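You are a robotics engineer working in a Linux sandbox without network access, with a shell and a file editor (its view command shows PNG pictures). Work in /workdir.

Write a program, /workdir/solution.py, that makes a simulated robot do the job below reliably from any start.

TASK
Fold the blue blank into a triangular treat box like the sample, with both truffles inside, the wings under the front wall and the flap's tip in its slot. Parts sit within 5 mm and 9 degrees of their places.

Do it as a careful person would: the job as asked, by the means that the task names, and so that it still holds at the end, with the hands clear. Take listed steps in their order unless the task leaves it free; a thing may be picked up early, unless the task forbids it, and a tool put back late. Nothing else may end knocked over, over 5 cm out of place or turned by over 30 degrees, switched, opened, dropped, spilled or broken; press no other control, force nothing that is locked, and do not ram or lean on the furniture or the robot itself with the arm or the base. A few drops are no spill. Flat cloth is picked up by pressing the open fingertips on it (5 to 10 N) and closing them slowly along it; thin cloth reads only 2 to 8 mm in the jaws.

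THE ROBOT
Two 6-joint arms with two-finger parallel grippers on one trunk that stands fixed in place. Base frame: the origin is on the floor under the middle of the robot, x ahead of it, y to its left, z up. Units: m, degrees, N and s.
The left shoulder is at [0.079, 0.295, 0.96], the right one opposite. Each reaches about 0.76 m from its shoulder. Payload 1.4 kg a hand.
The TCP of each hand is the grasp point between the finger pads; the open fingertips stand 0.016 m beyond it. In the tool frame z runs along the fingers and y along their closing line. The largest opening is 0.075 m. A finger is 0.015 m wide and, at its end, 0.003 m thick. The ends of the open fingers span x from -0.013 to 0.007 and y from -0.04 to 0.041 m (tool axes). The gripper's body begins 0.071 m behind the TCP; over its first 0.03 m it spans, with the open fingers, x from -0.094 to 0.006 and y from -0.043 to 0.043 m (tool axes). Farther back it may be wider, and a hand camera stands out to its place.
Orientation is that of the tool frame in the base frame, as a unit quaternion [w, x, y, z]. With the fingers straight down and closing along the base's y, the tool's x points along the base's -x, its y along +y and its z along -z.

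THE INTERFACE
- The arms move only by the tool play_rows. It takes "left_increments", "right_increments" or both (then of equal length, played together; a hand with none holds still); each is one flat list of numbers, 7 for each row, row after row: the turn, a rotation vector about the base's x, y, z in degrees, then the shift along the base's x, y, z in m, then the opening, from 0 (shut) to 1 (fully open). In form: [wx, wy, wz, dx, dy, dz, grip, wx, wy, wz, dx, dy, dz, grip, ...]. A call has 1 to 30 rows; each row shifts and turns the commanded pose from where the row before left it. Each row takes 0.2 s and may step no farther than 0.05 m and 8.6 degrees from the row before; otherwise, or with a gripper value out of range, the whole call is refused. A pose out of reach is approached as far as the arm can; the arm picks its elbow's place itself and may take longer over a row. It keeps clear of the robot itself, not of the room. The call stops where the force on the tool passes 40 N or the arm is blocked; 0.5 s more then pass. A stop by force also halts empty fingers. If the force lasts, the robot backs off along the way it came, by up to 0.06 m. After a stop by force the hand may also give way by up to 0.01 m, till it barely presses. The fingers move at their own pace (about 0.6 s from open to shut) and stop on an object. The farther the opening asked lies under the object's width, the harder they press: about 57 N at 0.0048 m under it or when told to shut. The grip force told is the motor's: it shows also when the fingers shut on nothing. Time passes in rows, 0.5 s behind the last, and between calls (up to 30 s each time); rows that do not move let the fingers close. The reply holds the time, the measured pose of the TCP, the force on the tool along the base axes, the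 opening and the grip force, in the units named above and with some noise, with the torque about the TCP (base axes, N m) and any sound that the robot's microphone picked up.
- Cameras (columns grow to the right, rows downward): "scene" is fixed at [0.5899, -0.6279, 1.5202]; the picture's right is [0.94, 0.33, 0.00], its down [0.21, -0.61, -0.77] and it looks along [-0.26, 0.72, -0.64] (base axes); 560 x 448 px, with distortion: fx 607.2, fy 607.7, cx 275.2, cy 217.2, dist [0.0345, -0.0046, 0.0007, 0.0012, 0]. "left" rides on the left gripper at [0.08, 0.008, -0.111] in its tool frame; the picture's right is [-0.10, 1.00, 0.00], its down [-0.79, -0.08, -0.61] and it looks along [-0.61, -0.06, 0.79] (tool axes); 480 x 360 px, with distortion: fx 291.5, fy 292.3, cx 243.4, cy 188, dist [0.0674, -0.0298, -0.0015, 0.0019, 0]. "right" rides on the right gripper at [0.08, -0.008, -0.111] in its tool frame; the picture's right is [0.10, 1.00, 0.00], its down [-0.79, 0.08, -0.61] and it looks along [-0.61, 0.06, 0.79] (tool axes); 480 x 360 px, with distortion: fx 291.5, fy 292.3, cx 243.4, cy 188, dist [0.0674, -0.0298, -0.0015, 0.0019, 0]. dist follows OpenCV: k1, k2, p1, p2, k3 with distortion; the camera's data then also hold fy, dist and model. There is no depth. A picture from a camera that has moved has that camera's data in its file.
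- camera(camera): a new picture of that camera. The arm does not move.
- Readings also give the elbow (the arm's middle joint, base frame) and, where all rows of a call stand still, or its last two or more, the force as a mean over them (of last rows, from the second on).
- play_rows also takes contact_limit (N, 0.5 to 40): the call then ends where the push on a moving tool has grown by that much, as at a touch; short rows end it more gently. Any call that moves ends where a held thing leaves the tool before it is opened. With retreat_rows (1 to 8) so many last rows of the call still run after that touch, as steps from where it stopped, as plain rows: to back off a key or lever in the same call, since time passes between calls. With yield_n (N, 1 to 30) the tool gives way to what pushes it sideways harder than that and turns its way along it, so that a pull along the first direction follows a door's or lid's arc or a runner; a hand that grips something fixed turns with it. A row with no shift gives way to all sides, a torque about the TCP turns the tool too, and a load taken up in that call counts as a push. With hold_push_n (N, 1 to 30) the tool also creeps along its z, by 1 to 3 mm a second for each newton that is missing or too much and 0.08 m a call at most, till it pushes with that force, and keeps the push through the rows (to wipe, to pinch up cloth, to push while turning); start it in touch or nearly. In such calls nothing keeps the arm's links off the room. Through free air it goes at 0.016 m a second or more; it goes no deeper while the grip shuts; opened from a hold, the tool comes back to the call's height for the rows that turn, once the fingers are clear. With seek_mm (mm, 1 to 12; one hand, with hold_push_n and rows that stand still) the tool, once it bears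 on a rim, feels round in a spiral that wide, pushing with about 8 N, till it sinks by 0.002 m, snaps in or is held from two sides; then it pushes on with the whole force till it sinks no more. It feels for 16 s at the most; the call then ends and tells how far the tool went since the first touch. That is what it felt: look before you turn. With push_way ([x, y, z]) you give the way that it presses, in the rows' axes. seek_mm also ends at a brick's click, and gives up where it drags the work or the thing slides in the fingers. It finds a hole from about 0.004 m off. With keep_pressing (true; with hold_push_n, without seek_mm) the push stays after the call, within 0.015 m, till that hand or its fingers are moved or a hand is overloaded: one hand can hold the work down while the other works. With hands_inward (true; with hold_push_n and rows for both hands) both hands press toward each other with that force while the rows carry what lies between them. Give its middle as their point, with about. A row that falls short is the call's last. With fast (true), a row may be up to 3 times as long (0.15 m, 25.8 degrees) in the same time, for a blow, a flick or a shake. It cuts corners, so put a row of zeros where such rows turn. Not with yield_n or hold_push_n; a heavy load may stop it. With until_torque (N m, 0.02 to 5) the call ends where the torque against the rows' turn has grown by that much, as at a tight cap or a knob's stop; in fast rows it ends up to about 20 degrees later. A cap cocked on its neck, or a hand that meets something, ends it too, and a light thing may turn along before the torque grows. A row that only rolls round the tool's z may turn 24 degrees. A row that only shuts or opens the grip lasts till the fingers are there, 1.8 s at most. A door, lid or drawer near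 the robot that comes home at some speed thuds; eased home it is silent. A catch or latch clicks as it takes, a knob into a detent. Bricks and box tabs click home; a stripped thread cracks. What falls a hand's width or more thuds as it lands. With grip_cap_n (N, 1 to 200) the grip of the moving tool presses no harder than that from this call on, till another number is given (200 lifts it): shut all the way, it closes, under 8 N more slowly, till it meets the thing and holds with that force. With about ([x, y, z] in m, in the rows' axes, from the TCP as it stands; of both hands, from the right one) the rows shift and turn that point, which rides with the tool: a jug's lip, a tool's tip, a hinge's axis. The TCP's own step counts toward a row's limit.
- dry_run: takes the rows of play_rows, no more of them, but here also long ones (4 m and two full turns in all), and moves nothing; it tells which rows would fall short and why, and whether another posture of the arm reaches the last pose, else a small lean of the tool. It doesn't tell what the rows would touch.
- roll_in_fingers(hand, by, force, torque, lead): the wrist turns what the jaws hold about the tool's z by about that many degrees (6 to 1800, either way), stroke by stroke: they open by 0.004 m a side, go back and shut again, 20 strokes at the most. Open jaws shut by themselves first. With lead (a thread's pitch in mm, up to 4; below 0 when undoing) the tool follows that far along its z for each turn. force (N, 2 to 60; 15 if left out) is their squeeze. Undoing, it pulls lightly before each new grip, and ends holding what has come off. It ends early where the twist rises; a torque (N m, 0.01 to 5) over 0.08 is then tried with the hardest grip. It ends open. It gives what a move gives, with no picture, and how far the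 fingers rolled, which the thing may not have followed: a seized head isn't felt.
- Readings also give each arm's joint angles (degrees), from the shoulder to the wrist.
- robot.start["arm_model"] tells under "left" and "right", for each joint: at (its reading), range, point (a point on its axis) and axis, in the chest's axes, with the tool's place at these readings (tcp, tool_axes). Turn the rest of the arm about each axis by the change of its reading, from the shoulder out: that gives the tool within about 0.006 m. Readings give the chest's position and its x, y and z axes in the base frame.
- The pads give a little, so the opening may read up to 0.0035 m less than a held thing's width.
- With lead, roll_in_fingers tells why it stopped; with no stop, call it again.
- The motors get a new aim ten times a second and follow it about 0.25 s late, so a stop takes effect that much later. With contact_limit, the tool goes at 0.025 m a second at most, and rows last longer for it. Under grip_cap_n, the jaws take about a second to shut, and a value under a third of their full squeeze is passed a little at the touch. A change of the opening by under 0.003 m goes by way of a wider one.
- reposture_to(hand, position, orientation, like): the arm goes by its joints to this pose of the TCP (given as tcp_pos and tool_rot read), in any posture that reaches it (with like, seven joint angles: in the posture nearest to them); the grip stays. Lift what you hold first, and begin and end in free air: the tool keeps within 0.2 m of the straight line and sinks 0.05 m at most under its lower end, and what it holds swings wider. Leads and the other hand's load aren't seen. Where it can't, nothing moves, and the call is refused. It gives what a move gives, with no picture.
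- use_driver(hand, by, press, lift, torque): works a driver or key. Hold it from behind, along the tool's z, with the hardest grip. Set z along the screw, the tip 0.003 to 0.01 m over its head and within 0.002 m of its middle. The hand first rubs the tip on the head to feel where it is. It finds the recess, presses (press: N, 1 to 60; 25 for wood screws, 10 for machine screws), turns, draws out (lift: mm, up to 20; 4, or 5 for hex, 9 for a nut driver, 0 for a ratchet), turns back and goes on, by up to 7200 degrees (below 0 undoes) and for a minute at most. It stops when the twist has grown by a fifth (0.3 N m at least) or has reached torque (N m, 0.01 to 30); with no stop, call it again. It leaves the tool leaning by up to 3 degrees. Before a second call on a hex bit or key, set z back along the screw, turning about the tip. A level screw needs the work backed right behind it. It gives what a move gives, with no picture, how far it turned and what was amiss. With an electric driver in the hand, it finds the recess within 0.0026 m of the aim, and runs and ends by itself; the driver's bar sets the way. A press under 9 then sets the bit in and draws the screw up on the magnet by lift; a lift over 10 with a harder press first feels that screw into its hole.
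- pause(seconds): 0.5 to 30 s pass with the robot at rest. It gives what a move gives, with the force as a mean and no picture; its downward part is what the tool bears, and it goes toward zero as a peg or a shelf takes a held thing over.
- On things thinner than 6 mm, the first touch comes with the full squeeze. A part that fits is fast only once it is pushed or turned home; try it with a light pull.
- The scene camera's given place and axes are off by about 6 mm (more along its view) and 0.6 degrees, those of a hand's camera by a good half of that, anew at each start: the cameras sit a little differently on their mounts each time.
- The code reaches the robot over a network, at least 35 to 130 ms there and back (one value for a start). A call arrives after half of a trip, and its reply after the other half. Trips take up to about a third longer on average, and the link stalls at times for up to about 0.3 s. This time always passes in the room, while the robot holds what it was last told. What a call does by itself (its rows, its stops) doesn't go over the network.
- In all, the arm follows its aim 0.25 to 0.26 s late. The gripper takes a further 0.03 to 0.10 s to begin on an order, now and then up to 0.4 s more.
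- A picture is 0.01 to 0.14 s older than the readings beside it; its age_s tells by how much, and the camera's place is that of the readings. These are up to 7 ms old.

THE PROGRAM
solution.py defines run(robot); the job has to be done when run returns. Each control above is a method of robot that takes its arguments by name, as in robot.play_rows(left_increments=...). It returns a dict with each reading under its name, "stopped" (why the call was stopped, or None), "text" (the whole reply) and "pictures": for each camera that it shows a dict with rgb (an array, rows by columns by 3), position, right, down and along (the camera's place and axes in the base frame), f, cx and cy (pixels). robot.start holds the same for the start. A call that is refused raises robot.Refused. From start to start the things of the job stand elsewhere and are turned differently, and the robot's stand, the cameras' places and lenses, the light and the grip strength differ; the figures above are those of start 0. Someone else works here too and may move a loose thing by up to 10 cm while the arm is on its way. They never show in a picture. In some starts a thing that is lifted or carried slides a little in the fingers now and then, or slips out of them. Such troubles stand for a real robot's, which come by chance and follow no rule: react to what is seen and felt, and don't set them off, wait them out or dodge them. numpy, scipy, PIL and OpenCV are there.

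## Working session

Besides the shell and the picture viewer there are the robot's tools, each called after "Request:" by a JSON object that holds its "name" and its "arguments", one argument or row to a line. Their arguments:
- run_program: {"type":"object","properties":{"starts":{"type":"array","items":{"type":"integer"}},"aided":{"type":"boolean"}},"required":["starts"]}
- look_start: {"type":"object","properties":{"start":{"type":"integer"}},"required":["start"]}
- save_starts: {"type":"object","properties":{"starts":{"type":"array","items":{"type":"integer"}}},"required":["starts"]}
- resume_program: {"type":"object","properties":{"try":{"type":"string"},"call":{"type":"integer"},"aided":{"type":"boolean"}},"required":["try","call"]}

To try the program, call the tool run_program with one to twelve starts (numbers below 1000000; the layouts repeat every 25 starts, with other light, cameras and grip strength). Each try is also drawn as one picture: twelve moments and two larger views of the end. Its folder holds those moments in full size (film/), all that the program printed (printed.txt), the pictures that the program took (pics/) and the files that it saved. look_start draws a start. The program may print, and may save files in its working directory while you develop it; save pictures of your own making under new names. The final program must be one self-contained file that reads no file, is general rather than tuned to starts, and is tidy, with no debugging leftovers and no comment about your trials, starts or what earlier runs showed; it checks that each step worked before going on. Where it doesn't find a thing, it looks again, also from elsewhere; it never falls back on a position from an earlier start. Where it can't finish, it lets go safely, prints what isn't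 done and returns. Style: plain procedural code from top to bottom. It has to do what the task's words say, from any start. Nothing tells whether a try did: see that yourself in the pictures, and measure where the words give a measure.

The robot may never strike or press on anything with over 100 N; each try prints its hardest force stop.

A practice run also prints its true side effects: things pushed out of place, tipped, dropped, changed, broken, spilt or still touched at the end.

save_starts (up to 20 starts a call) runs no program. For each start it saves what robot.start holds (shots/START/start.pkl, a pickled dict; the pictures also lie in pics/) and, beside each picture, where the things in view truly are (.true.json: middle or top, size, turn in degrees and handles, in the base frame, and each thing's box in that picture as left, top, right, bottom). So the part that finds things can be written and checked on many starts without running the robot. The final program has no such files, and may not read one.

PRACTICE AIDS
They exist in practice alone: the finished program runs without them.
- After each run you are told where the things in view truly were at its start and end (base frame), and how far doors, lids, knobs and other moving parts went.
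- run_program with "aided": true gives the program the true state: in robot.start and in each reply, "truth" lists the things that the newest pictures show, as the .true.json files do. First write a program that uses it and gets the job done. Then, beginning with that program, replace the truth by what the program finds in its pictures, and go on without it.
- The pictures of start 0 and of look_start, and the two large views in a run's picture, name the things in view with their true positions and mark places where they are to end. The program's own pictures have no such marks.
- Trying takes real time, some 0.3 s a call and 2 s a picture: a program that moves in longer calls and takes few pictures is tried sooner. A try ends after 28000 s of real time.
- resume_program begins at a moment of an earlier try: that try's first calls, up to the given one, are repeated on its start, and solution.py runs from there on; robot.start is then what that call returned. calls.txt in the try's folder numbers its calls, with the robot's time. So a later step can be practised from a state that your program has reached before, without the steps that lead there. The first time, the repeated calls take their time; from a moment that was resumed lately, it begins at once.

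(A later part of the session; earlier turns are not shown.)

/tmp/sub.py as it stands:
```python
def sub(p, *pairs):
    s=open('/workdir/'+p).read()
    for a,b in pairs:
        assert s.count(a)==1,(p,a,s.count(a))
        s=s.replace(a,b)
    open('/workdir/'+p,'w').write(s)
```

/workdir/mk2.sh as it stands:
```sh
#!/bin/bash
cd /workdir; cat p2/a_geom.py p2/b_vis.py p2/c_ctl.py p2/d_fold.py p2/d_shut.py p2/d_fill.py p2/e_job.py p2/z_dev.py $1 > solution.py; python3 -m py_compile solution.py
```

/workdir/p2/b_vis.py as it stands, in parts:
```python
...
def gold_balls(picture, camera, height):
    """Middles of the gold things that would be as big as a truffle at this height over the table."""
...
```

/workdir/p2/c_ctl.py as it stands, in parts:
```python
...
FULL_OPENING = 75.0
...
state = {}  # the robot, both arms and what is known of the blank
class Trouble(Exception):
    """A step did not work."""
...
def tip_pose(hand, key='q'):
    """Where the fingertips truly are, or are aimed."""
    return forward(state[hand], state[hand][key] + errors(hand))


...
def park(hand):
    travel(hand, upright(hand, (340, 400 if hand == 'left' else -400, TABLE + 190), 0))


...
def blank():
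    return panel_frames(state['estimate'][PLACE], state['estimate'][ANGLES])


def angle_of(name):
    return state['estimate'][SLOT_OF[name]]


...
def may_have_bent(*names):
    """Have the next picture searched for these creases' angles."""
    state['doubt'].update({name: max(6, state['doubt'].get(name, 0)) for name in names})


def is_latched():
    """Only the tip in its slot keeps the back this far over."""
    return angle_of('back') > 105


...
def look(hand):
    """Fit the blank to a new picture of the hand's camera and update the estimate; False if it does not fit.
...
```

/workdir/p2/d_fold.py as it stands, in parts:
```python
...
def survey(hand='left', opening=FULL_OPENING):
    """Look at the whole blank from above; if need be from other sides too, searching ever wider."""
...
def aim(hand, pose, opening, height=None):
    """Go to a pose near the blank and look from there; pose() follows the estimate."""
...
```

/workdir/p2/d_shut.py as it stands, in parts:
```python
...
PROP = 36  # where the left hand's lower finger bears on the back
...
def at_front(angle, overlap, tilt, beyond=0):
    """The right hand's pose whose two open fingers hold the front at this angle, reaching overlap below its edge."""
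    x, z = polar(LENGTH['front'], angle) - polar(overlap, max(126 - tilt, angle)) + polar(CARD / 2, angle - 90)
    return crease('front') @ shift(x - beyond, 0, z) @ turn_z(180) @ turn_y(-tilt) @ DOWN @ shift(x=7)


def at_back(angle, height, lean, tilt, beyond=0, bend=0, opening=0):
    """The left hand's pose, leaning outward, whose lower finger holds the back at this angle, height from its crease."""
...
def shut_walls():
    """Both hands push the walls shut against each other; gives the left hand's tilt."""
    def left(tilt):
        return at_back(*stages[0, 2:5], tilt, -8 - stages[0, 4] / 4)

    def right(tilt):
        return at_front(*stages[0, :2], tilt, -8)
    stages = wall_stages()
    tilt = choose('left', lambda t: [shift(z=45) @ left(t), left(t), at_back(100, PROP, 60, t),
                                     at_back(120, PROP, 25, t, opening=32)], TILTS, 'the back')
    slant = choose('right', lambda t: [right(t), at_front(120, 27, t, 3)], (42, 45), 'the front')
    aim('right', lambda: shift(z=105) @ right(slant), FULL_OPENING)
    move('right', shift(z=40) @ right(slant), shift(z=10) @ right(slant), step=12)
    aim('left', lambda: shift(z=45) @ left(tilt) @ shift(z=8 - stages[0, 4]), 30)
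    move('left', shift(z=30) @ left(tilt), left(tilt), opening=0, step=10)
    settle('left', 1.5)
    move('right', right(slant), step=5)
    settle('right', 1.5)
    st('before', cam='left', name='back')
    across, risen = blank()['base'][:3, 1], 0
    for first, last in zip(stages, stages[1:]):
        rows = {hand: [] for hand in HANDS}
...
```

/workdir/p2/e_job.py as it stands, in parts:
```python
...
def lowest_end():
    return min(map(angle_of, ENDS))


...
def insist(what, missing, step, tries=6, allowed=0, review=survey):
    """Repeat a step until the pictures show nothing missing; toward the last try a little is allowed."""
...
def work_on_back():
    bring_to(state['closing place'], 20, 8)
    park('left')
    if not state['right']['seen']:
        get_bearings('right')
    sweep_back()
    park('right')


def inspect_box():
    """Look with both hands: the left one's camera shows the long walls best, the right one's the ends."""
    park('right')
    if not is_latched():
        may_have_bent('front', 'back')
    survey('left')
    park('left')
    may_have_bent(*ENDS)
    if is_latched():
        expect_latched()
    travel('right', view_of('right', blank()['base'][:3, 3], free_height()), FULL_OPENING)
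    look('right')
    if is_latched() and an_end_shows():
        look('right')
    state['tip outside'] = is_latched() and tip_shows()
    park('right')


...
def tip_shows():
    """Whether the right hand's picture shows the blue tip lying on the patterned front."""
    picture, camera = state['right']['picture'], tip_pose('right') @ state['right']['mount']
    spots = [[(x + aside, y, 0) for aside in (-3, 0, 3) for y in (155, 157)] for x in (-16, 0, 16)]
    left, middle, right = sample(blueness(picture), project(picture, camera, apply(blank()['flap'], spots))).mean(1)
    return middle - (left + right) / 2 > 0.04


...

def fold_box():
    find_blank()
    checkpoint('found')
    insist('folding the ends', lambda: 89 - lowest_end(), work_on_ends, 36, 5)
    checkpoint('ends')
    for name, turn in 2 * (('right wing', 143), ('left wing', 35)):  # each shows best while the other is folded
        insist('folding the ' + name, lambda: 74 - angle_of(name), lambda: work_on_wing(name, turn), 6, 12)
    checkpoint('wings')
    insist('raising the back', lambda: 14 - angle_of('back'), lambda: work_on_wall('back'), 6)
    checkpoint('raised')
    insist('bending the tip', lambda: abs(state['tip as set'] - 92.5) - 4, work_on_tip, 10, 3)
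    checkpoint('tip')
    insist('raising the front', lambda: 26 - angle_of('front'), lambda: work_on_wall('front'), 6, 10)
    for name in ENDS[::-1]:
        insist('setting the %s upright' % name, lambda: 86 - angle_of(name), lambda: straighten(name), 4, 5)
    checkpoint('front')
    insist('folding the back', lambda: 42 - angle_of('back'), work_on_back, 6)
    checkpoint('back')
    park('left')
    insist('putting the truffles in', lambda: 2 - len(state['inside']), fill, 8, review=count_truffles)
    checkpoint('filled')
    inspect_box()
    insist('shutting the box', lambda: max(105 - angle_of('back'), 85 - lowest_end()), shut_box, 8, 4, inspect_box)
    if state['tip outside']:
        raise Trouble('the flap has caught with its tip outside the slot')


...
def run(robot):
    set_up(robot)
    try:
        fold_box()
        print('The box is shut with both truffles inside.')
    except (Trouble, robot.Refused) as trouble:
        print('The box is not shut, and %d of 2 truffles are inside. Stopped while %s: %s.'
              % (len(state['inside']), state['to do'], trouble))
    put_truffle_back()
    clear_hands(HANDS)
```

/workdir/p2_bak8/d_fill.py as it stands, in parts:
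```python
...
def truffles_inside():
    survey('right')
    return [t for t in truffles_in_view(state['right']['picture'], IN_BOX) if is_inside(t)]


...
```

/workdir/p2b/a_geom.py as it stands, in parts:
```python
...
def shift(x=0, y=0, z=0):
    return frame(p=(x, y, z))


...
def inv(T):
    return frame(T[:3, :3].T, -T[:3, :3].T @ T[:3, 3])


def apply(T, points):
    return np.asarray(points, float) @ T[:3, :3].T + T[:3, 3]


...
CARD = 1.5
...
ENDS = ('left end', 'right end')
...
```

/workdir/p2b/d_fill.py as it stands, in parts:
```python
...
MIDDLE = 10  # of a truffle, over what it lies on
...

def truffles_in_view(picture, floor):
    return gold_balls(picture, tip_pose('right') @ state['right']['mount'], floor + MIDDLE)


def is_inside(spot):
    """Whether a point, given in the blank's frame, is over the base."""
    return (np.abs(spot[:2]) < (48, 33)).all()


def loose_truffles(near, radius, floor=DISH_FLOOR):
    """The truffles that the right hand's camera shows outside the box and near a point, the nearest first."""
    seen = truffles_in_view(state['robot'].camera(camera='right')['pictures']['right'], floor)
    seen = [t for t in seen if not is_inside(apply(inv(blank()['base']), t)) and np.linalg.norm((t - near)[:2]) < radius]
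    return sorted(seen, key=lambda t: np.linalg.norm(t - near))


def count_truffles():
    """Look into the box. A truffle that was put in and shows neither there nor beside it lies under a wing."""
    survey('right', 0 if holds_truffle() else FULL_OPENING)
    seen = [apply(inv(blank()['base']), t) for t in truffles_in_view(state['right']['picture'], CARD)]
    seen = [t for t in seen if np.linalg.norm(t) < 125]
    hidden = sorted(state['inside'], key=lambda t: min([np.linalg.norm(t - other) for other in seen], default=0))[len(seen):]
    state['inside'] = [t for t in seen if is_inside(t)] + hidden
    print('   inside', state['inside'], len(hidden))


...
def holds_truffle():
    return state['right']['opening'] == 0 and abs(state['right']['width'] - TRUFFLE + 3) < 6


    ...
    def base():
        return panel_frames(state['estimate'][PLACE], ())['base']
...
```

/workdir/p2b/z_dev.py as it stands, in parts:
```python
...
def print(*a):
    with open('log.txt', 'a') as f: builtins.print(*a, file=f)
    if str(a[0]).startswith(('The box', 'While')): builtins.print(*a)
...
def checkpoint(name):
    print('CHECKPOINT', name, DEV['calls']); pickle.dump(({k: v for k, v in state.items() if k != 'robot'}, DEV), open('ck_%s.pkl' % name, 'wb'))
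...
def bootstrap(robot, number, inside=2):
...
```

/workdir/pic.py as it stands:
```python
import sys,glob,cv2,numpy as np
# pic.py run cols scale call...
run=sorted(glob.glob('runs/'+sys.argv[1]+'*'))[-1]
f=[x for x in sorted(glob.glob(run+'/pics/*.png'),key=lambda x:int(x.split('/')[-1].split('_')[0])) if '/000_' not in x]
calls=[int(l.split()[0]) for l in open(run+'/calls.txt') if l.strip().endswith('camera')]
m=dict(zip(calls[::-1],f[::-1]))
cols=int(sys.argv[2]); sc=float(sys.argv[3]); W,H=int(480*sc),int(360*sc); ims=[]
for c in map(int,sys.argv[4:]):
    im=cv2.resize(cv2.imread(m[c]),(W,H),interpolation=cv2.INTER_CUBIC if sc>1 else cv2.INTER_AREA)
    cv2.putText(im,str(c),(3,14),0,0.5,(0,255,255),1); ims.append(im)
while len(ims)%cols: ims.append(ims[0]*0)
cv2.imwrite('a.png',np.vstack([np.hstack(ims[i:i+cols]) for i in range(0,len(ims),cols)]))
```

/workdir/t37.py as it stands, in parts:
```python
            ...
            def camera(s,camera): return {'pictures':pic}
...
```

```bash
cd /workdir && sed -n 1,140p p2/d_fold.py; ls runs | tail -12; sed -n 470,530p runs/106_start212/calls.txt | cut -c1-150
```

```text
# ---------------------------------------------------------------- creasing, with the left hand
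# The fingers close across the crease: the inner one is on the parent's side, the outer one
# beyond the panel. Lean is their turn about the crease, tilt their slant along it.

TILTS = (8, 12, 16, 20, 25, 30, 35, 40)
JAW_STEP = 3.5  # smaller changes of the opening go by way of a wider one
LENGTH = {'front': 68, 'back': 73, 'flap': 44.5, 'tip': 9.1, 'left end': 58.4, 'right end': 58.4}


def outward(H):
    """+1 if the frame's y points away from the left shoulder, else -1."""
    return 1 if H[:2, 1] @ (H[:2, 3] - state['left']['point'][0][:2]) > 0 else -1


def fingers(H, x, y, z, lean, tilt, side):
    """The pose with the middle of the fingertips at x, y, z in a crease's frame."""
    return H @ shift(x, y, z) @ turn_y(-lean) @ turn_z(90 * side) @ turn_y(-tilt) @ DOWN


def astride(name, inner, y, lean, opening, tilt, lift=0):
    """The pose with the inner fingertip at x = inner on the parent, pressed flat on the table."""
    H = blank()['base'] @ CREASE[name]
    x, z = inner + opening / 2 * cos(lean), lift + 0.04 * tilt + opening / 2 * sin(lean)
    return fingers(H, x, y, z, lean, tilt, outward(H))


def view_of(hand, point, height, lean=0):
    """A pose at that height which has the point in the free part of the hand camera's picture."""
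    def pose(tilt):
        far = (height / cos(lean) - 32 * sin(tilt)) / (cos(tilt) - 0.35 * sin(tilt))
        return (shift(*point) @ turn_z(heading(hand, point)[0] + lean) @ turn_x(lean) @ turn_y(-tilt) @ DOWN
                @ shift(0.35 * far - 32, 0, -far))
    return pose(choose(hand, lambda tilt: [pose(tilt)], range(8, 50, 4), 'a view'))


def survey(hand='left', opening=FULL_OPENING):
    """Look at the whole blank from above; if need be from other sides too, searching ever wider."""
    for higher, lean, *wider in ((0, 0, 60, 25), (25, 20, 130, 50), (90, 0, 130, 180), (90, -20, 200, 180), (150, 0, 0, 0)):
        travel(hand, view_of(hand, blank()['base'][:3, 3], free_height() + higher, lean), opening)
        if look(hand):
            return
        may_have_moved(*wider)
    raise Trouble('the blank is not to be seen')


def back_off(hand, distance=30):
    pose = tip_pose(hand, 'aim')
    move(hand, *[eased(hand, pose @ shift(z=-d)) for d in (distance / 2, distance)], still=1)


def aim(hand, pose, opening, height=None):
    """Go to a pose near the blank and look from there; pose() follows the estimate."""
    for _ in range(3):
        travel(hand, eased(hand, pose()), opening, height)
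        if not look(hand):
            break
        if np.linalg.norm(gap(tip_pose(hand), pose())[:3]) < 20:
            return
    raise Trouble('the blank is not where it was')


def pushed(spot, way, angle):
    """How the flat blank moves in its own frame when its edge is pushed at spot until it has turned by angle."""
    middle, gyration = np.array([0, 11]), 75
    lever = (spot[0] - middle[0]) * sin(way) - (spot[1] - middle[1]) * cos(way)
    pivot = shift(*(middle + gyration ** 2 / lever * np.array([-sin(way), cos(way)])))
    return pivot @ turn_z(np.sign(lever) * angle) @ inv(pivot)


def place_of(T):
    return np.array([*T[:2, 3], np.degrees(np.arctan2(T[1, 0], T[0, 0]))])


def push_flat(cost):
    """Push an edge of the flat blank along the table with a finger's inner face, to the place of least cost."""
    edges = [((50, -90), 180), ((38, -103), 90), ((50, 95), 180), ((25, 134.2), -137)]
    edges += [((86, -37.8), 120), ((84, 14), -120)] if max(map(angle_of, ENDS)) < 4 else []
    edges += [((-x, y), 180 - way) for (x, y), way in edges]
    edges = [((x, y), way) for (x, y), way in edges
             if apply(blank()['base'], (x - 10 * cos(way), y - 10 * sin(way), 0))[0] > state['home'][0] - 85]
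    pushes = sorted(((spot, way, angle) for spot, way in edges for angle in (10, 20, 32)),
                    key=lambda push: cost(place_of(blank()['base'] @ pushed(*push))))

    def poses(option):
        (spot, way, angle), lean, tilt = option
        edge = shift(*spot) @ turn_z(way + 180)
        side = outward(blank()['base'] @ pushed(spot, way, angle / 2) @ edge)
        stops = [(0, 10, 35), (0, 10, 0)] + [(a, -12 * (a > 0), 0) for a in np.linspace(0, angle, 5)]
        return [fingers(blank()['base'] @ pushed(spot, way, a) @ edge, x - 20 * cos(lean), 0, z + 20 * sin(lean),
                        -lean, tilt, side) for a, x, z in stops]
    options = [(push, *slant) for push in pushes[:12] for slant in ((10, 10), (10, 25), (28, 10), (28, 25), (10, 40))]
    option = choose('left', poses, options, 'the blank')
    aim('left', lambda: poses(option)[0], 40)
    move('left', *poses(option)[1:], press=5, step=8)
    state['estimate'][PLACE] = way_to(place_of(blank()['base'] @ pushed(*option[0])))[-1]
    may_have_moved(20 + option[0][2] / 2, 8 + option[0][2] / 2)
    survey()


def lift(name):
    """First fold of a low end: catch its point against the pinned crease and lean the hand over."""
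    length, y = LENGTH[name], 5 * outward(crease(name))
    tilt = choose('left', lambda t: [astride(name, 0, y, lean, length, t) for lean in (0, 28, 56)], TILTS, 'the ' + name)
    opening = min(FULL_OPENING, length + 6)
    inner, lean = length + 2.5 - opening, -0.5
    aim('left', lambda: astride(name, inner, y, 0, opening, tilt, 35 + height_of(name)), opening)
    move('left', astride(name, inner, y, lean, opening, tilt, 6))
    settle('left')
    for _ in range(7):
        pressed = astride(name, inner, y, lean, opening, tilt)
        move('left', pressed, press=20, still=3)
        uneven = state['left']['torque'] @ crease(name)[:3, 1] / (0.01 * opening) - 0.1
        st('down %.1f %.2f' % (lean, uneven), name=name)
        if abs(uneven) < 0.3:
            break
        lean -= np.clip(uneven * 0.75, -0.8, 0.8)
    for cap, still in ((5, 6), (9, 2)):
        try:
            grip('left', opening - 15, still, cap)
        except Slipped:
            move('left', pressed, press=20, cap=5)
        st('caught', name=name)
        if state['left']['width'] < opening - 2.5:
            break
    inner, poses = length - 0.5 - state['left']['width'], []
    for angle in np.arange(8, 57, 8):
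        x, z = length * cos(angle) - min(inner, 0), length * sin(angle)
        poses.append(astride(name, inner, y, lean + np.degrees(np.arctan2(z, x)), np.hypot(x, z) - max(inner, 0), tilt))
    move('left', *poses, press=20, turn=8.4, still=0, cap=10)
    st('leaned', cam='left', name=name)
    regardless(lambda: move('left', poses[-1], opening=min(FULL_OPENING, state['left']['width'] + 10), still=1))
    back_off('left')
    expect(name, rest_angle(angle), 10)
    may_have_moved(8, 4)


def check_pinch(name):
    """Shut jaws with card between them read a little wider, or squeeze harder, than empty ones."""
    arm = state['left']
    if arm['width'] > 3 or arm['width'] < 0.1 and arm['squeeze'] < 1.12 * arm['empty squeeze']:
104_start154
105_start156
106_start208
106_start209
106_start210
106_start211
106_start212
106_start213
106_start214
106_start215
106_start216
106_start217
470 828.4 s play_rows
471 830.2 s play_rows
472 834.4 s play_rows
473 837.5 s play_rows
474 838.7 s play_rows
475 840.3 s play_rows
476 841.9 s play_rows
477 846.0 s play_rows
478 846.0 s camera
479 854.1 s play_rows
480 856.9 s play_rows
481 857.0 s camera
482 860.9 s play_rows
483 866.4 s play_rows
484 866.5 s camera
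485 873.5 s play_rows
486 875.1 s play_rows
487 880.6 s play_rows
488 880.7 s camera
489 884.8 s play_rows
490 888.2 s play_rows
491 888.3 s camera
492 890.7 s play_rows
493 891.8 s play_rows
494 893.0 s play_rows
495 894.6 s play_rows
496 895.8 s play_rows
497 897.0 s play_rows
498 898.8 s play_rows
499 900.8 s play_rows
500 902.6 s play_rows
501 904.4 s play_rows
502 906.3 s play_rows
503 910.1 s play_rows
504 913.5 s play_rows
505 914.9 s play_rows
506 916.2 s play_rows
507 917.6 s play_rows
508 919.2 s play_rows
509 920.6 s play_rows
510 926.4 s play_rows
511 929.2 s play_rows
512 929.3 s camera
513 935.6 s play_rows
514 941.1 s play_rows
515 941.1 s camera
516 947.5 s play_rows
517 949.0 s play_rows
518 954.1 s play_rows
519 954.1 s camera
520 957.1 s play_rows
521 960.8 s play_rows
522 960.9 s camera
523 962.5 s play_rows
524 964.5 s play_rows
525 965.6 s play_rows
526 967.2 s play_rows
527 972.6 s play_rows
528 974.2 s play_rows
529 978.0 s play_rows
530 978.1 s camera
```

```bash
cd /workdir && python3 pic.py 106_start212 3 1 478 481 484 488 512 515 && cat t37.py | head -60
```

```text
import sys,glob,gzip,pickle,copy,re,numpy as np,cv2
cv2.setNumThreads(1)
G={}; exec(compile(''.join(open('/workdir/p2/%s.py'%n).read()+'\n' for n in 'a_geom b_vis c_ctl d_fold d_shut d_fill e_job z_dev'.split()),'dev','exec'),G); S=G['state']
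for run in sorted(glob.glob('runs/09[3568]_*')+glob.glob('runs/103_*')):
    m=re.search(r'CHECKPOINT filled (\d+)',open(run+'/log.txt').read())
    if not m: continue
    fs=[f for f in sorted(glob.glob(run+'/look_*.pkl')) if int(f[-7:-4])>int(m.group(1))][:2]; out=[]
    for f in fs:
        hand,before,pic,truth=pickle.load(gzip.open(f)); S.clear(); S.update(before); S[hand]['midblue']=0.015
        class R:
            def camera(s,camera): return {'pictures':pic}
        S['robot']=R(); ok=G['_look'](hand)
        seen=[G['apply'](G['inv'](G['blank']()['base']),t) for t in G['gold_balls'](pic[hand],G['tip_pose'](hand)@S[hand]['mount'],11.5)]
        out.append(hand[0]+' '+' '.join('(%.0f %.0f)'%tuple(t[:2]) for t in sorted(seen,key=lambda t:t[0])))
    print(run[5:].replace('start',''),' | '.join(out))
```

View /workdir/a.png

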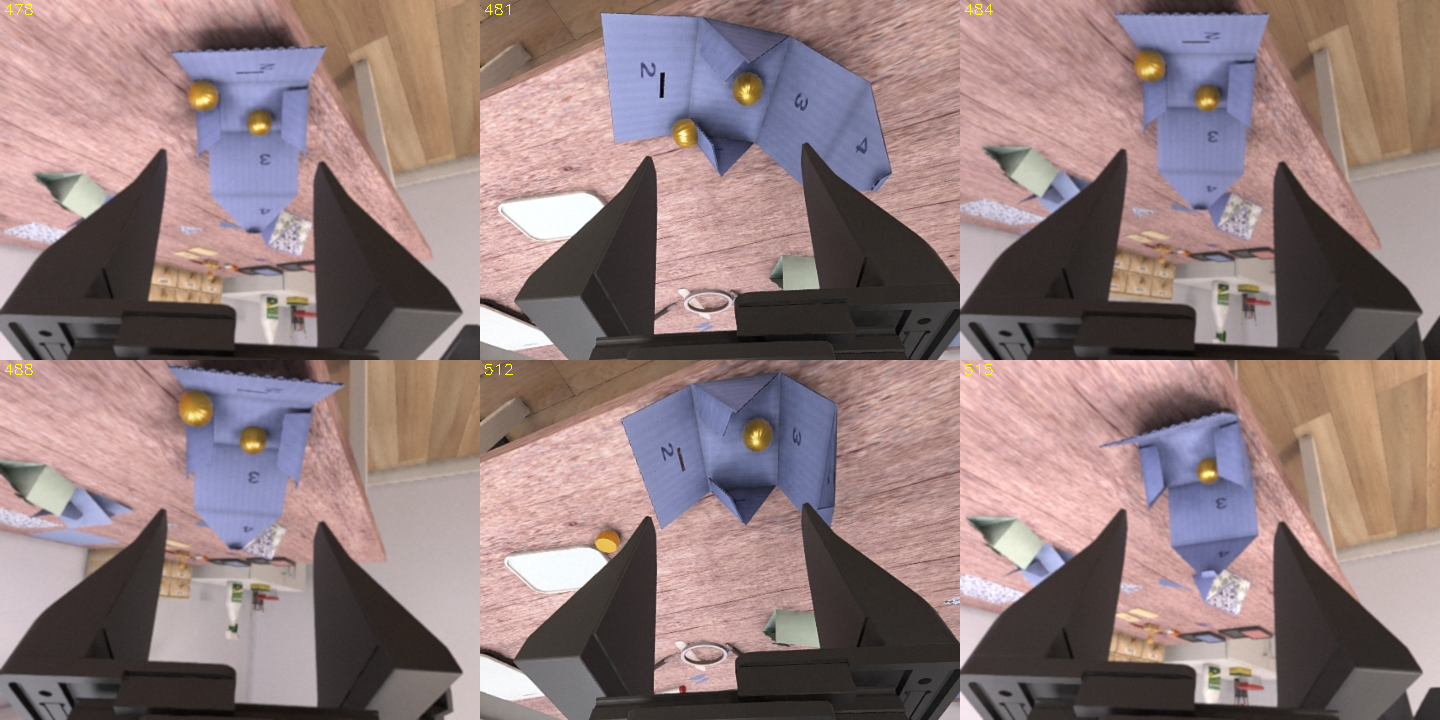

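```bash
cd /workdir && cp -r p2 p2_bak21 && cat > ed1.py <<'EOF'
from sub import sub
sub('p2/d_fill.py',
('''def truffles_in_view(picture, floor):
    return gold_balls(picture, tip_pose('right') @ state['right']['mount'], floor + MIDDLE)
''','''def truffles_in_view(hand, picture, floor):
    return gold_balls(picture, tip_pose(hand) @ state[hand]['mount'], floor + MIDDLE)
'''),
('''    """Whether a point, given in the blank's frame, is over the base."""
    return (np.abs(spot[:2]) < (48, 33)).all()''','''    """Whether a truffle's middle, given in the blank's frame, is between the walls."""
    return (np.abs(spot[:2]) < (42, 33)).all()'''),
("seen = truffles_in_view(state['robot'].camera(camera='right')['pictures']['right'], floor)",
 "seen = truffles_in_view('right', state['robot'].camera(camera='right')['pictures']['right'], floor)"),
('''def count_truffles():
    """Look into the box. A truffle that was put in and shows neither there nor beside it lies under a wing."""
    survey('right', 0 if holds_truffle() else FULL_OPENING)
    seen = [apply(inv(blank()['base']), t) for t in truffles_in_view(state['right']['picture'], CARD)]
    seen = [t for t in seen if np.linalg.norm(t) < 125]
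    hidden = sorted(state['inside'], key=lambda t: min([np.linalg.norm(t - other) for other in seen], default=0))[len(seen):]
    state['inside'] = [t for t in seen if is_inside(t)] + hidden
    print('   inside', state['inside'], len(hidden))
''','''def truffles_inside(hand):
    """The truffles in the box, going by the hand's last look. One that was put in and shows nowhere is hidden in it."""
    seen = [apply(inv(blank()['base']), t) for t in truffles_in_view(hand, state[hand]['picture'], CARD)]
    near = [t for t in seen if np.linalg.norm(t) < 125]
    known = sorted(state['inside'], key=lambda t: min([np.linalg.norm(t - other) for other in near], default=0))
    print('   seen', hand, seen, state['inside'])
    return [t for t in near if is_inside(t)] + known[len(near):][:max(0, 2 - len(seen))]


def count_truffles():
    survey('right', 0 if holds_truffle() else FULL_OPENING)
    state['inside'] = truffles_inside('right')
'''))
sub('p2/e_job.py',
('''    survey('left')
    park('left')
    may_have_bent(*ENDS)''','''    survey('left')
    inside = truffles_inside('left')
    park('left')
    may_have_bent(*ENDS)'''),
('''    state['tip outside'] = is_latched() and tip_shows()
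''','''    state['inside'] = min(truffles_inside('right'), inside, key=len)
    state['tip outside'] = is_latched() and tip_shows()
'''),
('''def fold_box():
''','''def fill_and_shut():
    """Put the truffles in and shut the box; a truffle that turns out to lie outside is fetched again."""
    def ajar():
        return max(105 - angle_of('back'), 85 - lowest_end()) if len(state['inside']) == 2 else 0
    for _ in range(4):
        park('left')
        insist('putting the truffles in', lambda: 2 - len(state['inside']), fill, 8, review=count_truffles)
        checkpoint('filled')
        inspect_box()
        insist('shutting the box', ajar, shut_box, 8, 4, inspect_box)
        if len(state['inside']) == 2 or is_latched():
            break
    if len(state['inside']) != 2:
        raise Trouble('a truffle lies outside')
    if state['tip outside']:
        raise Trouble('the flap has caught with its tip outside the slot')


def fold_box():
'''),
('''    park('left')
    insist('putting the truffles in', lambda: 2 - len(state['inside']), fill, 8, review=count_truffles)
    checkpoint('filled')
    inspect_box()
    insist('shutting the box', lambda: max(105 - angle_of('back'), 85 - lowest_end()), shut_box, 8, 4, inspect_box)
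    if state['tip outside']:
        raise Trouble('the flap has caught with its tip outside the slot')


def put''','''    fill_and_shut()


def put'''),
("'The box is not shut, and %d of 2 truffles are inside. Stopped while %s: %s.'", "'The box is not finished; %d of 2 truffles are inside. Stopped while %s: %s.'"))
sub('p2/d_shut.py',
('''    def right(tilt):
        return at_front(*stages[0, :2], tilt, -8)
''','''    def right(tilt):
        return at_front(*stages[0, :2], tilt, -8)

    def above(tilt):
        return shift(z=45) @ at_back(stages[0, 2], 96, 8, tilt, -10)
'''),
("lambda t: [shift(z=45) @ left(t), left(t), at_back(100, PROP, 60, t),", "lambda t: [above(t), left(t), at_back(100, PROP, 60, t),"),
("aim('left', lambda: shift(z=45) @ left(tilt) @ shift(z=8 - stages[0, 4]), 30)", "aim('left', lambda: above(tilt), 30)"))
EOF
python3 ed1.py && sed -i "s/len(state\['inside'\]) == 2/len(state['inside']) >= 2/g; s/len(state\['inside'\]) != 2/len(state['inside']) < 2/" p2/e_job.py && diff -r p2_bak21 p2 | head -120
cat > e40.py <<'EOF'
def set_up(robot): bootstrap(robot, 212, inside=2)
def fold_box():
    state['inside'] = [np.array([-15., -5, 12]), np.array([15., -5, 12])]
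    fill_and_shut()
EOF
./mk2.sh e40.py
```

```text
diff -r p2_bak21/d_fill.py p2/d_fill.py
35,36c35,36
< def truffles_in_view(picture, floor):
<     return gold_balls(picture, tip_pose('right') @ state['right']['mount'], floor + MIDDLE)
---
> def truffles_in_view(hand, picture, floor):
>     return gold_balls(picture, tip_pose(hand) @ state[hand]['mount'], floor + MIDDLE)
40,41c40,41
<     """Whether a point, given in the blank's frame, is over the base."""
<     return (np.abs(spot[:2]) < (48, 33)).all()
---
>     """Whether a truffle's middle, given in the blank's frame, is between the walls."""
>     return (np.abs(spot[:2]) < (42, 33)).all()
46c46
<     seen = truffles_in_view(state['robot'].camera(camera='right')['pictures']['right'], floor)
---
>     seen = truffles_in_view('right', state['robot'].camera(camera='right')['pictures']['right'], floor)
50a51,59
> def truffles_inside(hand):
>     """The truffles in the box, going by the hand's last look. One that was put in and shows nowhere is hidden in it."""
>     seen = [apply(inv(blank()['base']), t) for t in truffles_in_view(hand, state[hand]['picture'], CARD)]
>     near = [t for t in seen if np.linalg.norm(t) < 125]
>     known = sorted(state['inside'], key=lambda t: min([np.linalg.norm(t - other) for other in near], default=0))
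>     print('   seen', hand, seen, state['inside'])
>     return [t for t in near if is_inside(t)] + known[len(near):][:max(0, 2 - len(seen))]
> 
> 
52d60
<     """Look into the box. A truffle that was put in and shows neither there nor beside it lies under a wing."""
54,58c62
<     seen = [apply(inv(blank()['base']), t) for t in truffles_in_view(state['right']['picture'], CARD)]
<     seen = [t for t in seen if np.linalg.norm(t) < 125]
<     hidden = sorted(state['inside'], key=lambda t: min([np.linalg.norm(t - other) for other in seen], default=0))[len(seen):]
<     state['inside'] = [t for t in seen if is_inside(t)] + hidden
<     print('   inside', state['inside'], len(hidden))
---
>     state['inside'] = truffles_inside('right')
diff -r p2_bak21/d_shut.py p2/d_shut.py
95a96,98
> 
>     def above(tilt):
>         return shift(z=45) @ at_back(stages[0, 2], 96, 8, tilt, -10)
97c100
<     tilt = choose('left', lambda t: [shift(z=45) @ left(t), left(t), at_back(100, PROP, 60, t),
---
>     tilt = choose('left', lambda t: [above(t), left(t), at_back(100, PROP, 60, t),
102c105
<     aim('left', lambda: shift(z=45) @ left(tilt) @ shift(z=8 - stages[0, 4]), 30)
---
>     aim('left', lambda: above(tilt), 30)
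diff -r p2_bak21/e_job.py p2/e_job.py
185a186
>     inside = truffles_inside('left')
193a195
>     state['inside'] = min(truffles_inside('right'), inside, key=len)
231a234,251
> def fill_and_shut():
>     """Put the truffles in and shut the box; a truffle that turns out to lie outside is fetched again."""
>     def ajar():
>         return max(105 - angle_of('back'), 85 - lowest_end()) if len(state['inside']) >= 2 else 0
>     for _ in range(4):
>         park('left')
>         insist('putting the truffles in', lambda: 2 - len(state['inside']), fill, 8, review=count_truffles)
>         checkpoint('filled')
>         inspect_box()
>         insist('shutting the box', ajar, shut_box, 8, 4, inspect_box)
>         if len(state['inside']) >= 2 or is_latched():
>             break
>     if len(state['inside']) < 2:
>         raise Trouble('a truffle lies outside')
>     if state['tip outside']:
>         raise Trouble('the flap has caught with its tip outside the slot')
> 
> 
250,256c270
<     park('left')
<     insist('putting the truffles in', lambda: 2 - len(state['inside']), fill, 8, review=count_truffles)
<     checkpoint('filled')
<     inspect_box()
<     insist('shutting the box', lambda: max(105 - angle_of('back'), 85 - lowest_end()), shut_box, 8, 4, inspect_box)
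<     if state['tip outside']:
<         raise Trouble('the flap has caught with its tip outside the slot')
---
>     fill_and_shut()
279c293
<         print('The box is not shut, and %d of 2 truffles are inside. Stopped while %s: %s.'
---
>         print('The box is not finished; %d of 2 truffles are inside. Stopped while %s: %s.'
```

Request:
{"name": "resume_program", "arguments": {
  "try": "106_start212",
  "call": 477,
  "aided": true
}}

```text
start 212: the program ran to its end; ended at 1062 s after 122 calls; force stops 2, the hardest at 40 N; side effects: none; picture: runs/108_start212/film.png
truly, at the start (base frame, m): blue box blank middle [0.557, 0.214, 0.751], turned 14.0 degrees; gold truffle middle [0.557, -0.045, 0.764], turned -100.0 degrees; gold truffle middle [0.53, -0.094, 0.764], turned -56.0 degrees; blue box blank left wing middle [0.483, 0.169, 0.751], turned to 0.0 degrees (shut 90.0, open 0.0); blue box blank left end middle [0.49, 0.198, 0.751], turned to 0.0 degrees (shut 90.0, open 0.0); blue box blank back middle [0.54, 0.283, 0.751], turned to 0.0 degrees (shut 120.0, open 0.0); blue box blank front middle [0.573, 0.147, 0.751], turned to 0.0 degrees (shut 120.0, open 0.0); blue box blank flap middle [0.528, 0.335, 0.751], turned to 0.0 degrees (shut 120.0, open 0.0); ruler middle [0.52, -0.48, 0.751], turned -10.0 degrees; blue box blank tip middle [0.52, 0.365, 0.751], turned to 0.0 degrees (shut 90.0, open 0.0); blue box blank right end middle [0.624, 0.231, 0.751], turned to 0.0 degrees (shut 90.0, open 0.0); blue box blank right wing middle [0.643, 0.208, 0.751], turned to 0.0 degrees (shut 90.0, open 0.0); truffle dish middle [0.552, -0.074, 0.754], turned -100.0 degrees; finished sample box middle [0.6, 0.492,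 0.782], turned -80.0 degrees
truly, at the end (base frame, m): blue box blank middle [0.479, 0.193, 0.751], turned -34.0 degrees; blue box blank left end middle [0.439, 0.221, 0.77], turned to 92.0 degrees (shut 90.0, open 0.0); ruler middle [0.52, -0.48, 0.751], turned -10.0 degrees; blue box blank flap middle [0.474, 0.185, 0.798], turned to 120.5 degrees (shut 120.0, open 0.0); blue box blank back middle [0.489, 0.207, 0.782], turned to 120.5 degrees (shut 120.0, open 0.0); blue box blank front middle [0.469, 0.178, 0.78], turned to 120.1 degrees (shut 120.0, open 0.0); finished sample box middle [0.6, 0.492, 0.782], turned -80.0 degrees; blue box blank right end middle [0.521, 0.166, 0.77], turned to 90.2 degrees (shut 90.0, open 0.0); kitchen scale tare button middle [0.704, -0.515, 0.769], slid to -0.0 (shut 0.0, open 0.002); long blue card offcut middle [0.711, 0.471, 0.75], its own corners [[0.685, 0.523, 0.75], [0.71, 0.432, 0.75], [0.736, 0.456, 0.75], [0.736, 0.456, 0.75]], 100% lying open; truffle dish middle [0.552, -0.074, 0.754], turned -100.0 degrees
truly, parts that move: blue box blank left wing turns from 90 (shut) to 0 (open) degrees: 0 at the start, -7.9 to 156.2 on the way, 88 at the end; blue box blank left end turns from 90 (shut) to 0 (open) degrees: 0 at the start, 0 to 167.3 on the way, 92 at the end; blue box blank back turns from 120 (shut) to 0 (open) degrees: 0 at the start, 0 to 120.6 on the way, 120.5 at the end; blue box blank front turns from 120 (shut) to 0 (open) degrees: 0 at the start, 0 to 120.4 on the way, 120.1 at the end; blue box blank flap turns from 120 (shut) to 0 (open) degrees: 0 at the start, -9.1 to 120.5 on the way, 120.5 at the end; blue box blank tip turns from 90 (shut) to 0 (open) degrees: 0 at the start, 0 to 172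 on the way, 98.2 at the end; blue box blank right end turns from 90 (shut) to 0 (open) degrees: 0 at the start, 0 to 165.7 on the way, 90.2 at the end; blue box blank right wing turns from 90 (shut) to 0 (open) degrees: 0 at the start, -1.1 to 151 on the way, 88.9 at the end
The box is shut with both truffles inside.
```

```bash
cd /workdir && cut -c1-230 runs/108_start212/log.txt | head -70; grep camera runs/108_start212/calls.txt | tail -45 | awk '{printf "%s ", $1}'; ls runs/108_start212/pics | tail -50 | grep png | tr '\n' ' '
```

```text
Ll 17 True 148/158 b38.7  j [ 3.9 -2.   1.5] [479 194 -33] T 470 188 -32 front=29 back=53 tip=98 Rend=91 Lend=92 Rwing=81 Lwing=83 
Ll 19 True 149/160 b2.3  j [ 0.   1.2 -1.5] [479 192 -31] T 470 188 -32  
Ll 21 True 118/126 b2.9  j [ 0.8 -2.   0.2] [478 193 -31] T 470 188 -32  
Lr 24 True 131/144 b39.8  j [ 8.9  6.2 -7.9] [476 187 -32] T 470 188 -32  
Lr 26 True 140/168 b3.0 x2 j [-1.2  2.3  1.1] [474 184 -33] T 470 188 -32  
Lr 28 True 141/154 b3.2  j [ 3.9 -0.1 -0.5] [474 182 -33] T 470 188 -32  
CHECKPOINT filled 30
Ll 33 True 153/167 b1.6  j [-0.3 -1.3  0.7] [474 182 -33] T 470 188 -32  
   seen left [array([-7.2, 10.4, 11.5]), array([ 46.4, -36.1,  11.5])] [array([-15.,  -5.,  12.]), array([15., -5., 12.])]
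Lr 36 True 139/158 b1.6  j [-0.5  0.9  0.1] [474 182 -33] T 470 188 -32  
   seen right [array([ 42.2, -30. ,  11.5]), array([-7.7,  9.3, 11.5])] [array([-15.,  -5.,  12.]), array([15., -5., 12.])]
   into ((15, -8), (40, -12, -90)) -5.430912461586937
   truffle [489.8 130.5 764. ] [array([489.4, 128.9, 764. ])] (37, 12, -15) 4 [array([470., 201., 761.]), array([485., 134., 767.])]
   truffle [489.4 128.9 764. ] [array([488.4, 128. , 764. ])] (37, 12, -15) 4 [array([470., 201., 761.]), array([485., 134., 767.])]
  around 54 w 38.9 f 0.0 F [1.4 1.3 2. ] tip [ 40.4 -37.5   5.4] T 470 188 -32 
  gripped 56 w 24.9 f 5.6 F [-3.3 -3.2  2. ] tip [ 40.4 -37.7   5. ] T 470 188 -32 
Lr 59 True 153/167 b1.5  j [-1.2 -1.1 -1.1] [474 181 -33] T 470 187 -33  
  over 65 w 24.9 f 5.6 F [ 1.5  3.4 -0.7] tip [12.8 -2.4 36.4] T 470 187 -33 
  down 67 w 24.9 f 6.1 F [-4.1 -5.9  2.8] tip [17.9 -5.1 16.9] T 470 187 -33 Lend=93 Lwing=84
  released 69 w 32.8 f 0.0 F [-2.6 -4.4  2.8] tip [18.2 -4.5 17.3] T 470 187 -33 Lend=92
Lr 72 True 138/153 b1.2 x2 j [-0.   0.2  0.2] [475 181 -34] T 470 187 -33  
   seen right [array([11.5,  3.6, 11.5]), array([-5.5,  6.8, 11.5])] [array([-7.7,  9.3, 11.5]), array([15. , -8. , 19.7])]
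CHECKPOINT filled 72
Ll 75 True 173/176 b3.4  j [-0.2  2.2 -0.1] [475 180 -34] T 470 187 -33  
   seen left [array([-6.6,  9.6, 11.5]), array([14.9,  0.3, 11.5])] [array([11.5,  3.6, 11.5]), array([-5.5,  6.8, 11.5])]
Lr 78 True 148/160 b1.4  j [1.8 1.5 0.5] [474 180 -34] T 470 187 -33  
   seen right [array([11. ,  5.5, 11.5])] [array([11.5,  3.6, 11.5]), array([-5.5,  6.8, 11.5])]
Lr 82 True 147/156 b1.5  j [-0.3 -0.8 -0.5] [475 180 -34] T 470 187 -33  
Ll 85 True 105/105 b1.8  j [-1.3  0.1 -0. ] [475 180 -34] T 470 187 -33  
  before 92 w 0.0 f 38.4 F [-3.1 -0.1  0.9] tip [86.1  0.  74.3] T 470 187 -33 
  pushed L [10.9  3.2 91.8] [ 8.9  0.  96.2] R [57.1 -0.  16.1] 94 w 74.8 f 0.1 F [-4.  -5.8  1.2] tip [58.2  4.5 15.6] T 477 189 -33 front=34 back=87 flap=1
  pushed L [-1.3  4.  63.1] [-3.6  0.  69.9] R [47.3 -0.  26.5] 96 w 74.8 f 0.1 F [-5.2 -6.3  1.4] tip [45.5  4.2 28.7] T 478 193 -32 t2 front=48 back=103
  pushed L [-7.4 -0.2 53.2] [-7.7  0.  44.4] R [23.9 -0.  30.7] 98 w 74.8 f 0.1 F [-6.1 -7.4  2.4] tip [17.6  4.2 38.2] T 486 201 -33 front=63 back=120
  pushed L [-10.5  -2.   47.7] [-11.1   0.   34.3] R [ 0.1 -0.  28.4] 100 w 74.8 f 0.0 F [-5.2 -9.8  0.7] tip [-4.6  5.9 31.7] T 484 196 -33 front=88
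  pushed L [-21.3  -0.8  41.9] [-17.4   0.   31.6] R [-13.   -0.   28.4] 102 w 74.8 f 0.3 F [ -7.8 -10.9   2.4] tip [-20.    4.7  37.3] T 476 184 -34 front=120 Rwing=90 Lwing=89
  spread 104 w 58.5 f 0.1 F [ 7.1  5.6 -0.1] tip [-38.5  -0.2  57.5] T 475 186 -32 flap=28
  flap 106 w 33.0 f 0.0 F [6.2 4.4 0.9] tip [-33.5   0.1  45. ] T 475 188 -32 front=118 flap=100 Rwing=88 Lwing=87
  home 108 w 30.0 f 0.0 F [7.3 3.6 0.7] tip [-28.2  -1.3  41.9] T 478 191 -33 flap=115
   !! 109 heard: click
  home 110 w 27.4 f 6.3 F [-5.   1.2  1.7] tip [-27.3  -0.9  40.4] T 478 191 -33 front=120 flap=120
Ll 116 True 44/44 b1.7  j [-3.4 -9.6 -0.7] [482 185 -35] T 479 193 -34  
   seen left [] [array([11. ,  5.5, 11.5]), array([-5.5,  6.8, 11.5])]
Lr 119 True 0/0 b3.9  j [-2.6 -0.7  0.5] [484 184 -35] T 479 193 -34  
   seen right [] [array([11. ,  5.5, 11.5]), array([-5.5,  6.8, 11.5])]
The box is shut with both truffles inside.
461 467 478 479 480 482 484 487 489 491 494 496 498 501 503 505 510 513 517 519 521 525 531 533 536 542 544 546 549 552 555 559 562 569 571 573 575 577 579 581 583 585 587 593 596 574_right.png 578_right.png 584_right.png 586_right.png 590_right.png 596_right.png 598_right.png 600_right.png 603_right.png 606_left.png 609_right.png 614_right.png 617_left.png 624_left.png 626_right.png 628_right.png 630_right.png 632_right.png 634_right.png 636_right.png 638_right.png 640_right.png 642_right.png 648_left.png 652_right.png 
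```

Request:
{"name": "resume_program", "arguments": {
  "try": "106_start212",
  "call": 510,
  "aided": true
}}

```text
start 212: the program ran to its end; ended at 1328 s after 188 calls; force stops 0; side effects: none; picture: runs/109_start212/film.png
truly, at the start (base frame, m): blue box blank middle [0.557, 0.214, 0.751], turned 14.0 degrees; gold truffle middle [0.557, -0.045, 0.764], turned -100.0 degrees; gold truffle middle [0.53, -0.094, 0.764], turned -56.0 degrees; blue box blank left wing middle [0.483, 0.169, 0.751], turned to 0.0 degrees (shut 90.0, open 0.0); blue box blank left end middle [0.49, 0.198, 0.751], turned to 0.0 degrees (shut 90.0, open 0.0); blue box blank back middle [0.54, 0.283, 0.751], turned to 0.0 degrees (shut 120.0, open 0.0); blue box blank front middle [0.573, 0.147, 0.751], turned to 0.0 degrees (shut 120.0, open 0.0); blue box blank flap middle [0.528, 0.335, 0.751], turned to 0.0 degrees (shut 120.0, open 0.0); ruler middle [0.52, -0.48, 0.751], turned -10.0 degrees; blue box blank tip middle [0.52, 0.365, 0.751], turned to 0.0 degrees (shut 90.0, open 0.0); blue box blank right end middle [0.624, 0.231, 0.751], turned to 0.0 degrees (shut 90.0, open 0.0); blue box blank right wing middle [0.643, 0.208, 0.751], turned to 0.0 degrees (shut 90.0, open 0.0); truffle dish middle [0.552, -0.074, 0.754], turned -100.0 degrees; finished sample box middle [0.6, 0.492, 0.782], turned -80.0 degrees
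truly, at the end (base frame, m): blue box blank middle [0.478, 0.203, 0.751], turned -17.0 degrees; ruler middle [0.52, -0.48, 0.751], turned -10.0 degrees; blue box blank left end middle [0.43, 0.217, 0.77], turned to 91.6 degrees (shut 90.0, open 0.0); blue box blank back middle [0.482, 0.219, 0.782], turned to 120.4 degrees (shut 120.0, open 0.0); blue box blank flap middle [0.475, 0.193, 0.798], turned to 120.8 degrees (shut 120.0, open 0.0); blue box blank front middle [0.472, 0.186, 0.78], turned to 120.4 degrees (shut 120.0, open 0.0); finished sample box middle [0.6, 0.492, 0.782], turned -80.0 degrees; blue box blank right wing middle [0.516, 0.174, 0.779], turned to 94.6 degrees (shut 90.0, open 0.0); blue box blank right end middle [0.529, 0.187, 0.77], turned to 78.8 degrees (shut 90.0, open 0.0); kitchen scale tare button middle [0.704, -0.515, 0.769], slid to -0.0 (shut 0.0, open 0.002); long blue card offcut middle [0.711, 0.471, 0.75], its own corners [[0.685, 0.523, 0.75], [0.71, 0.432, 0.75], [0.736, 0.456, 0.75], [0.736, 0.456, 0.75]], 100% lying open; truffle dish middle [0.552, -0.074, 0.754], turned -100.0 degrees
truly, parts that move: blue box blank left wing turns from 90 (shut) to 0 (open) degrees: 0 at the start, 0 to 89.2 on the way, 89 at the end; blue box blank left end turns from 90 (shut) to 0 (open) degrees: 0 at the start, 0 to 92 on the way, 91.6 at the end; blue box blank back turns from 120 (shut) to 0 (open) degrees: 0 at the start, 0 to 120.6 on the way, 120.4 at the end; blue box blank front turns from 120 (shut) to 0 (open) degrees: 0 at the start, 0 to 120.5 on the way, 120.4 at the end; blue box blank flap turns from 120 (shut) to 0 (open) degrees: 0 at the start, -1.2 to 120.9 on the way, 120.8 at the end; blue box blank tip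 turns from 90 (shut) to 0 (open) degrees: 0 at the start, 0 to 98.4 on the way, 98.2 at the end; blue box blank right end turns from 90 (shut) to 0 (open) degrees: 0 at the start, 0 to 91.5 on the way, 78.8 at the end; blue box blank right wing turns from 90 (shut) to 0 (open) degrees: 0 at the start, 0 to 114.3 on the way, 94.6 at the end
The box is not finished; 2 of 2 truffles are inside. Stopped while shutting the box: it did not work in 8 tries.
```

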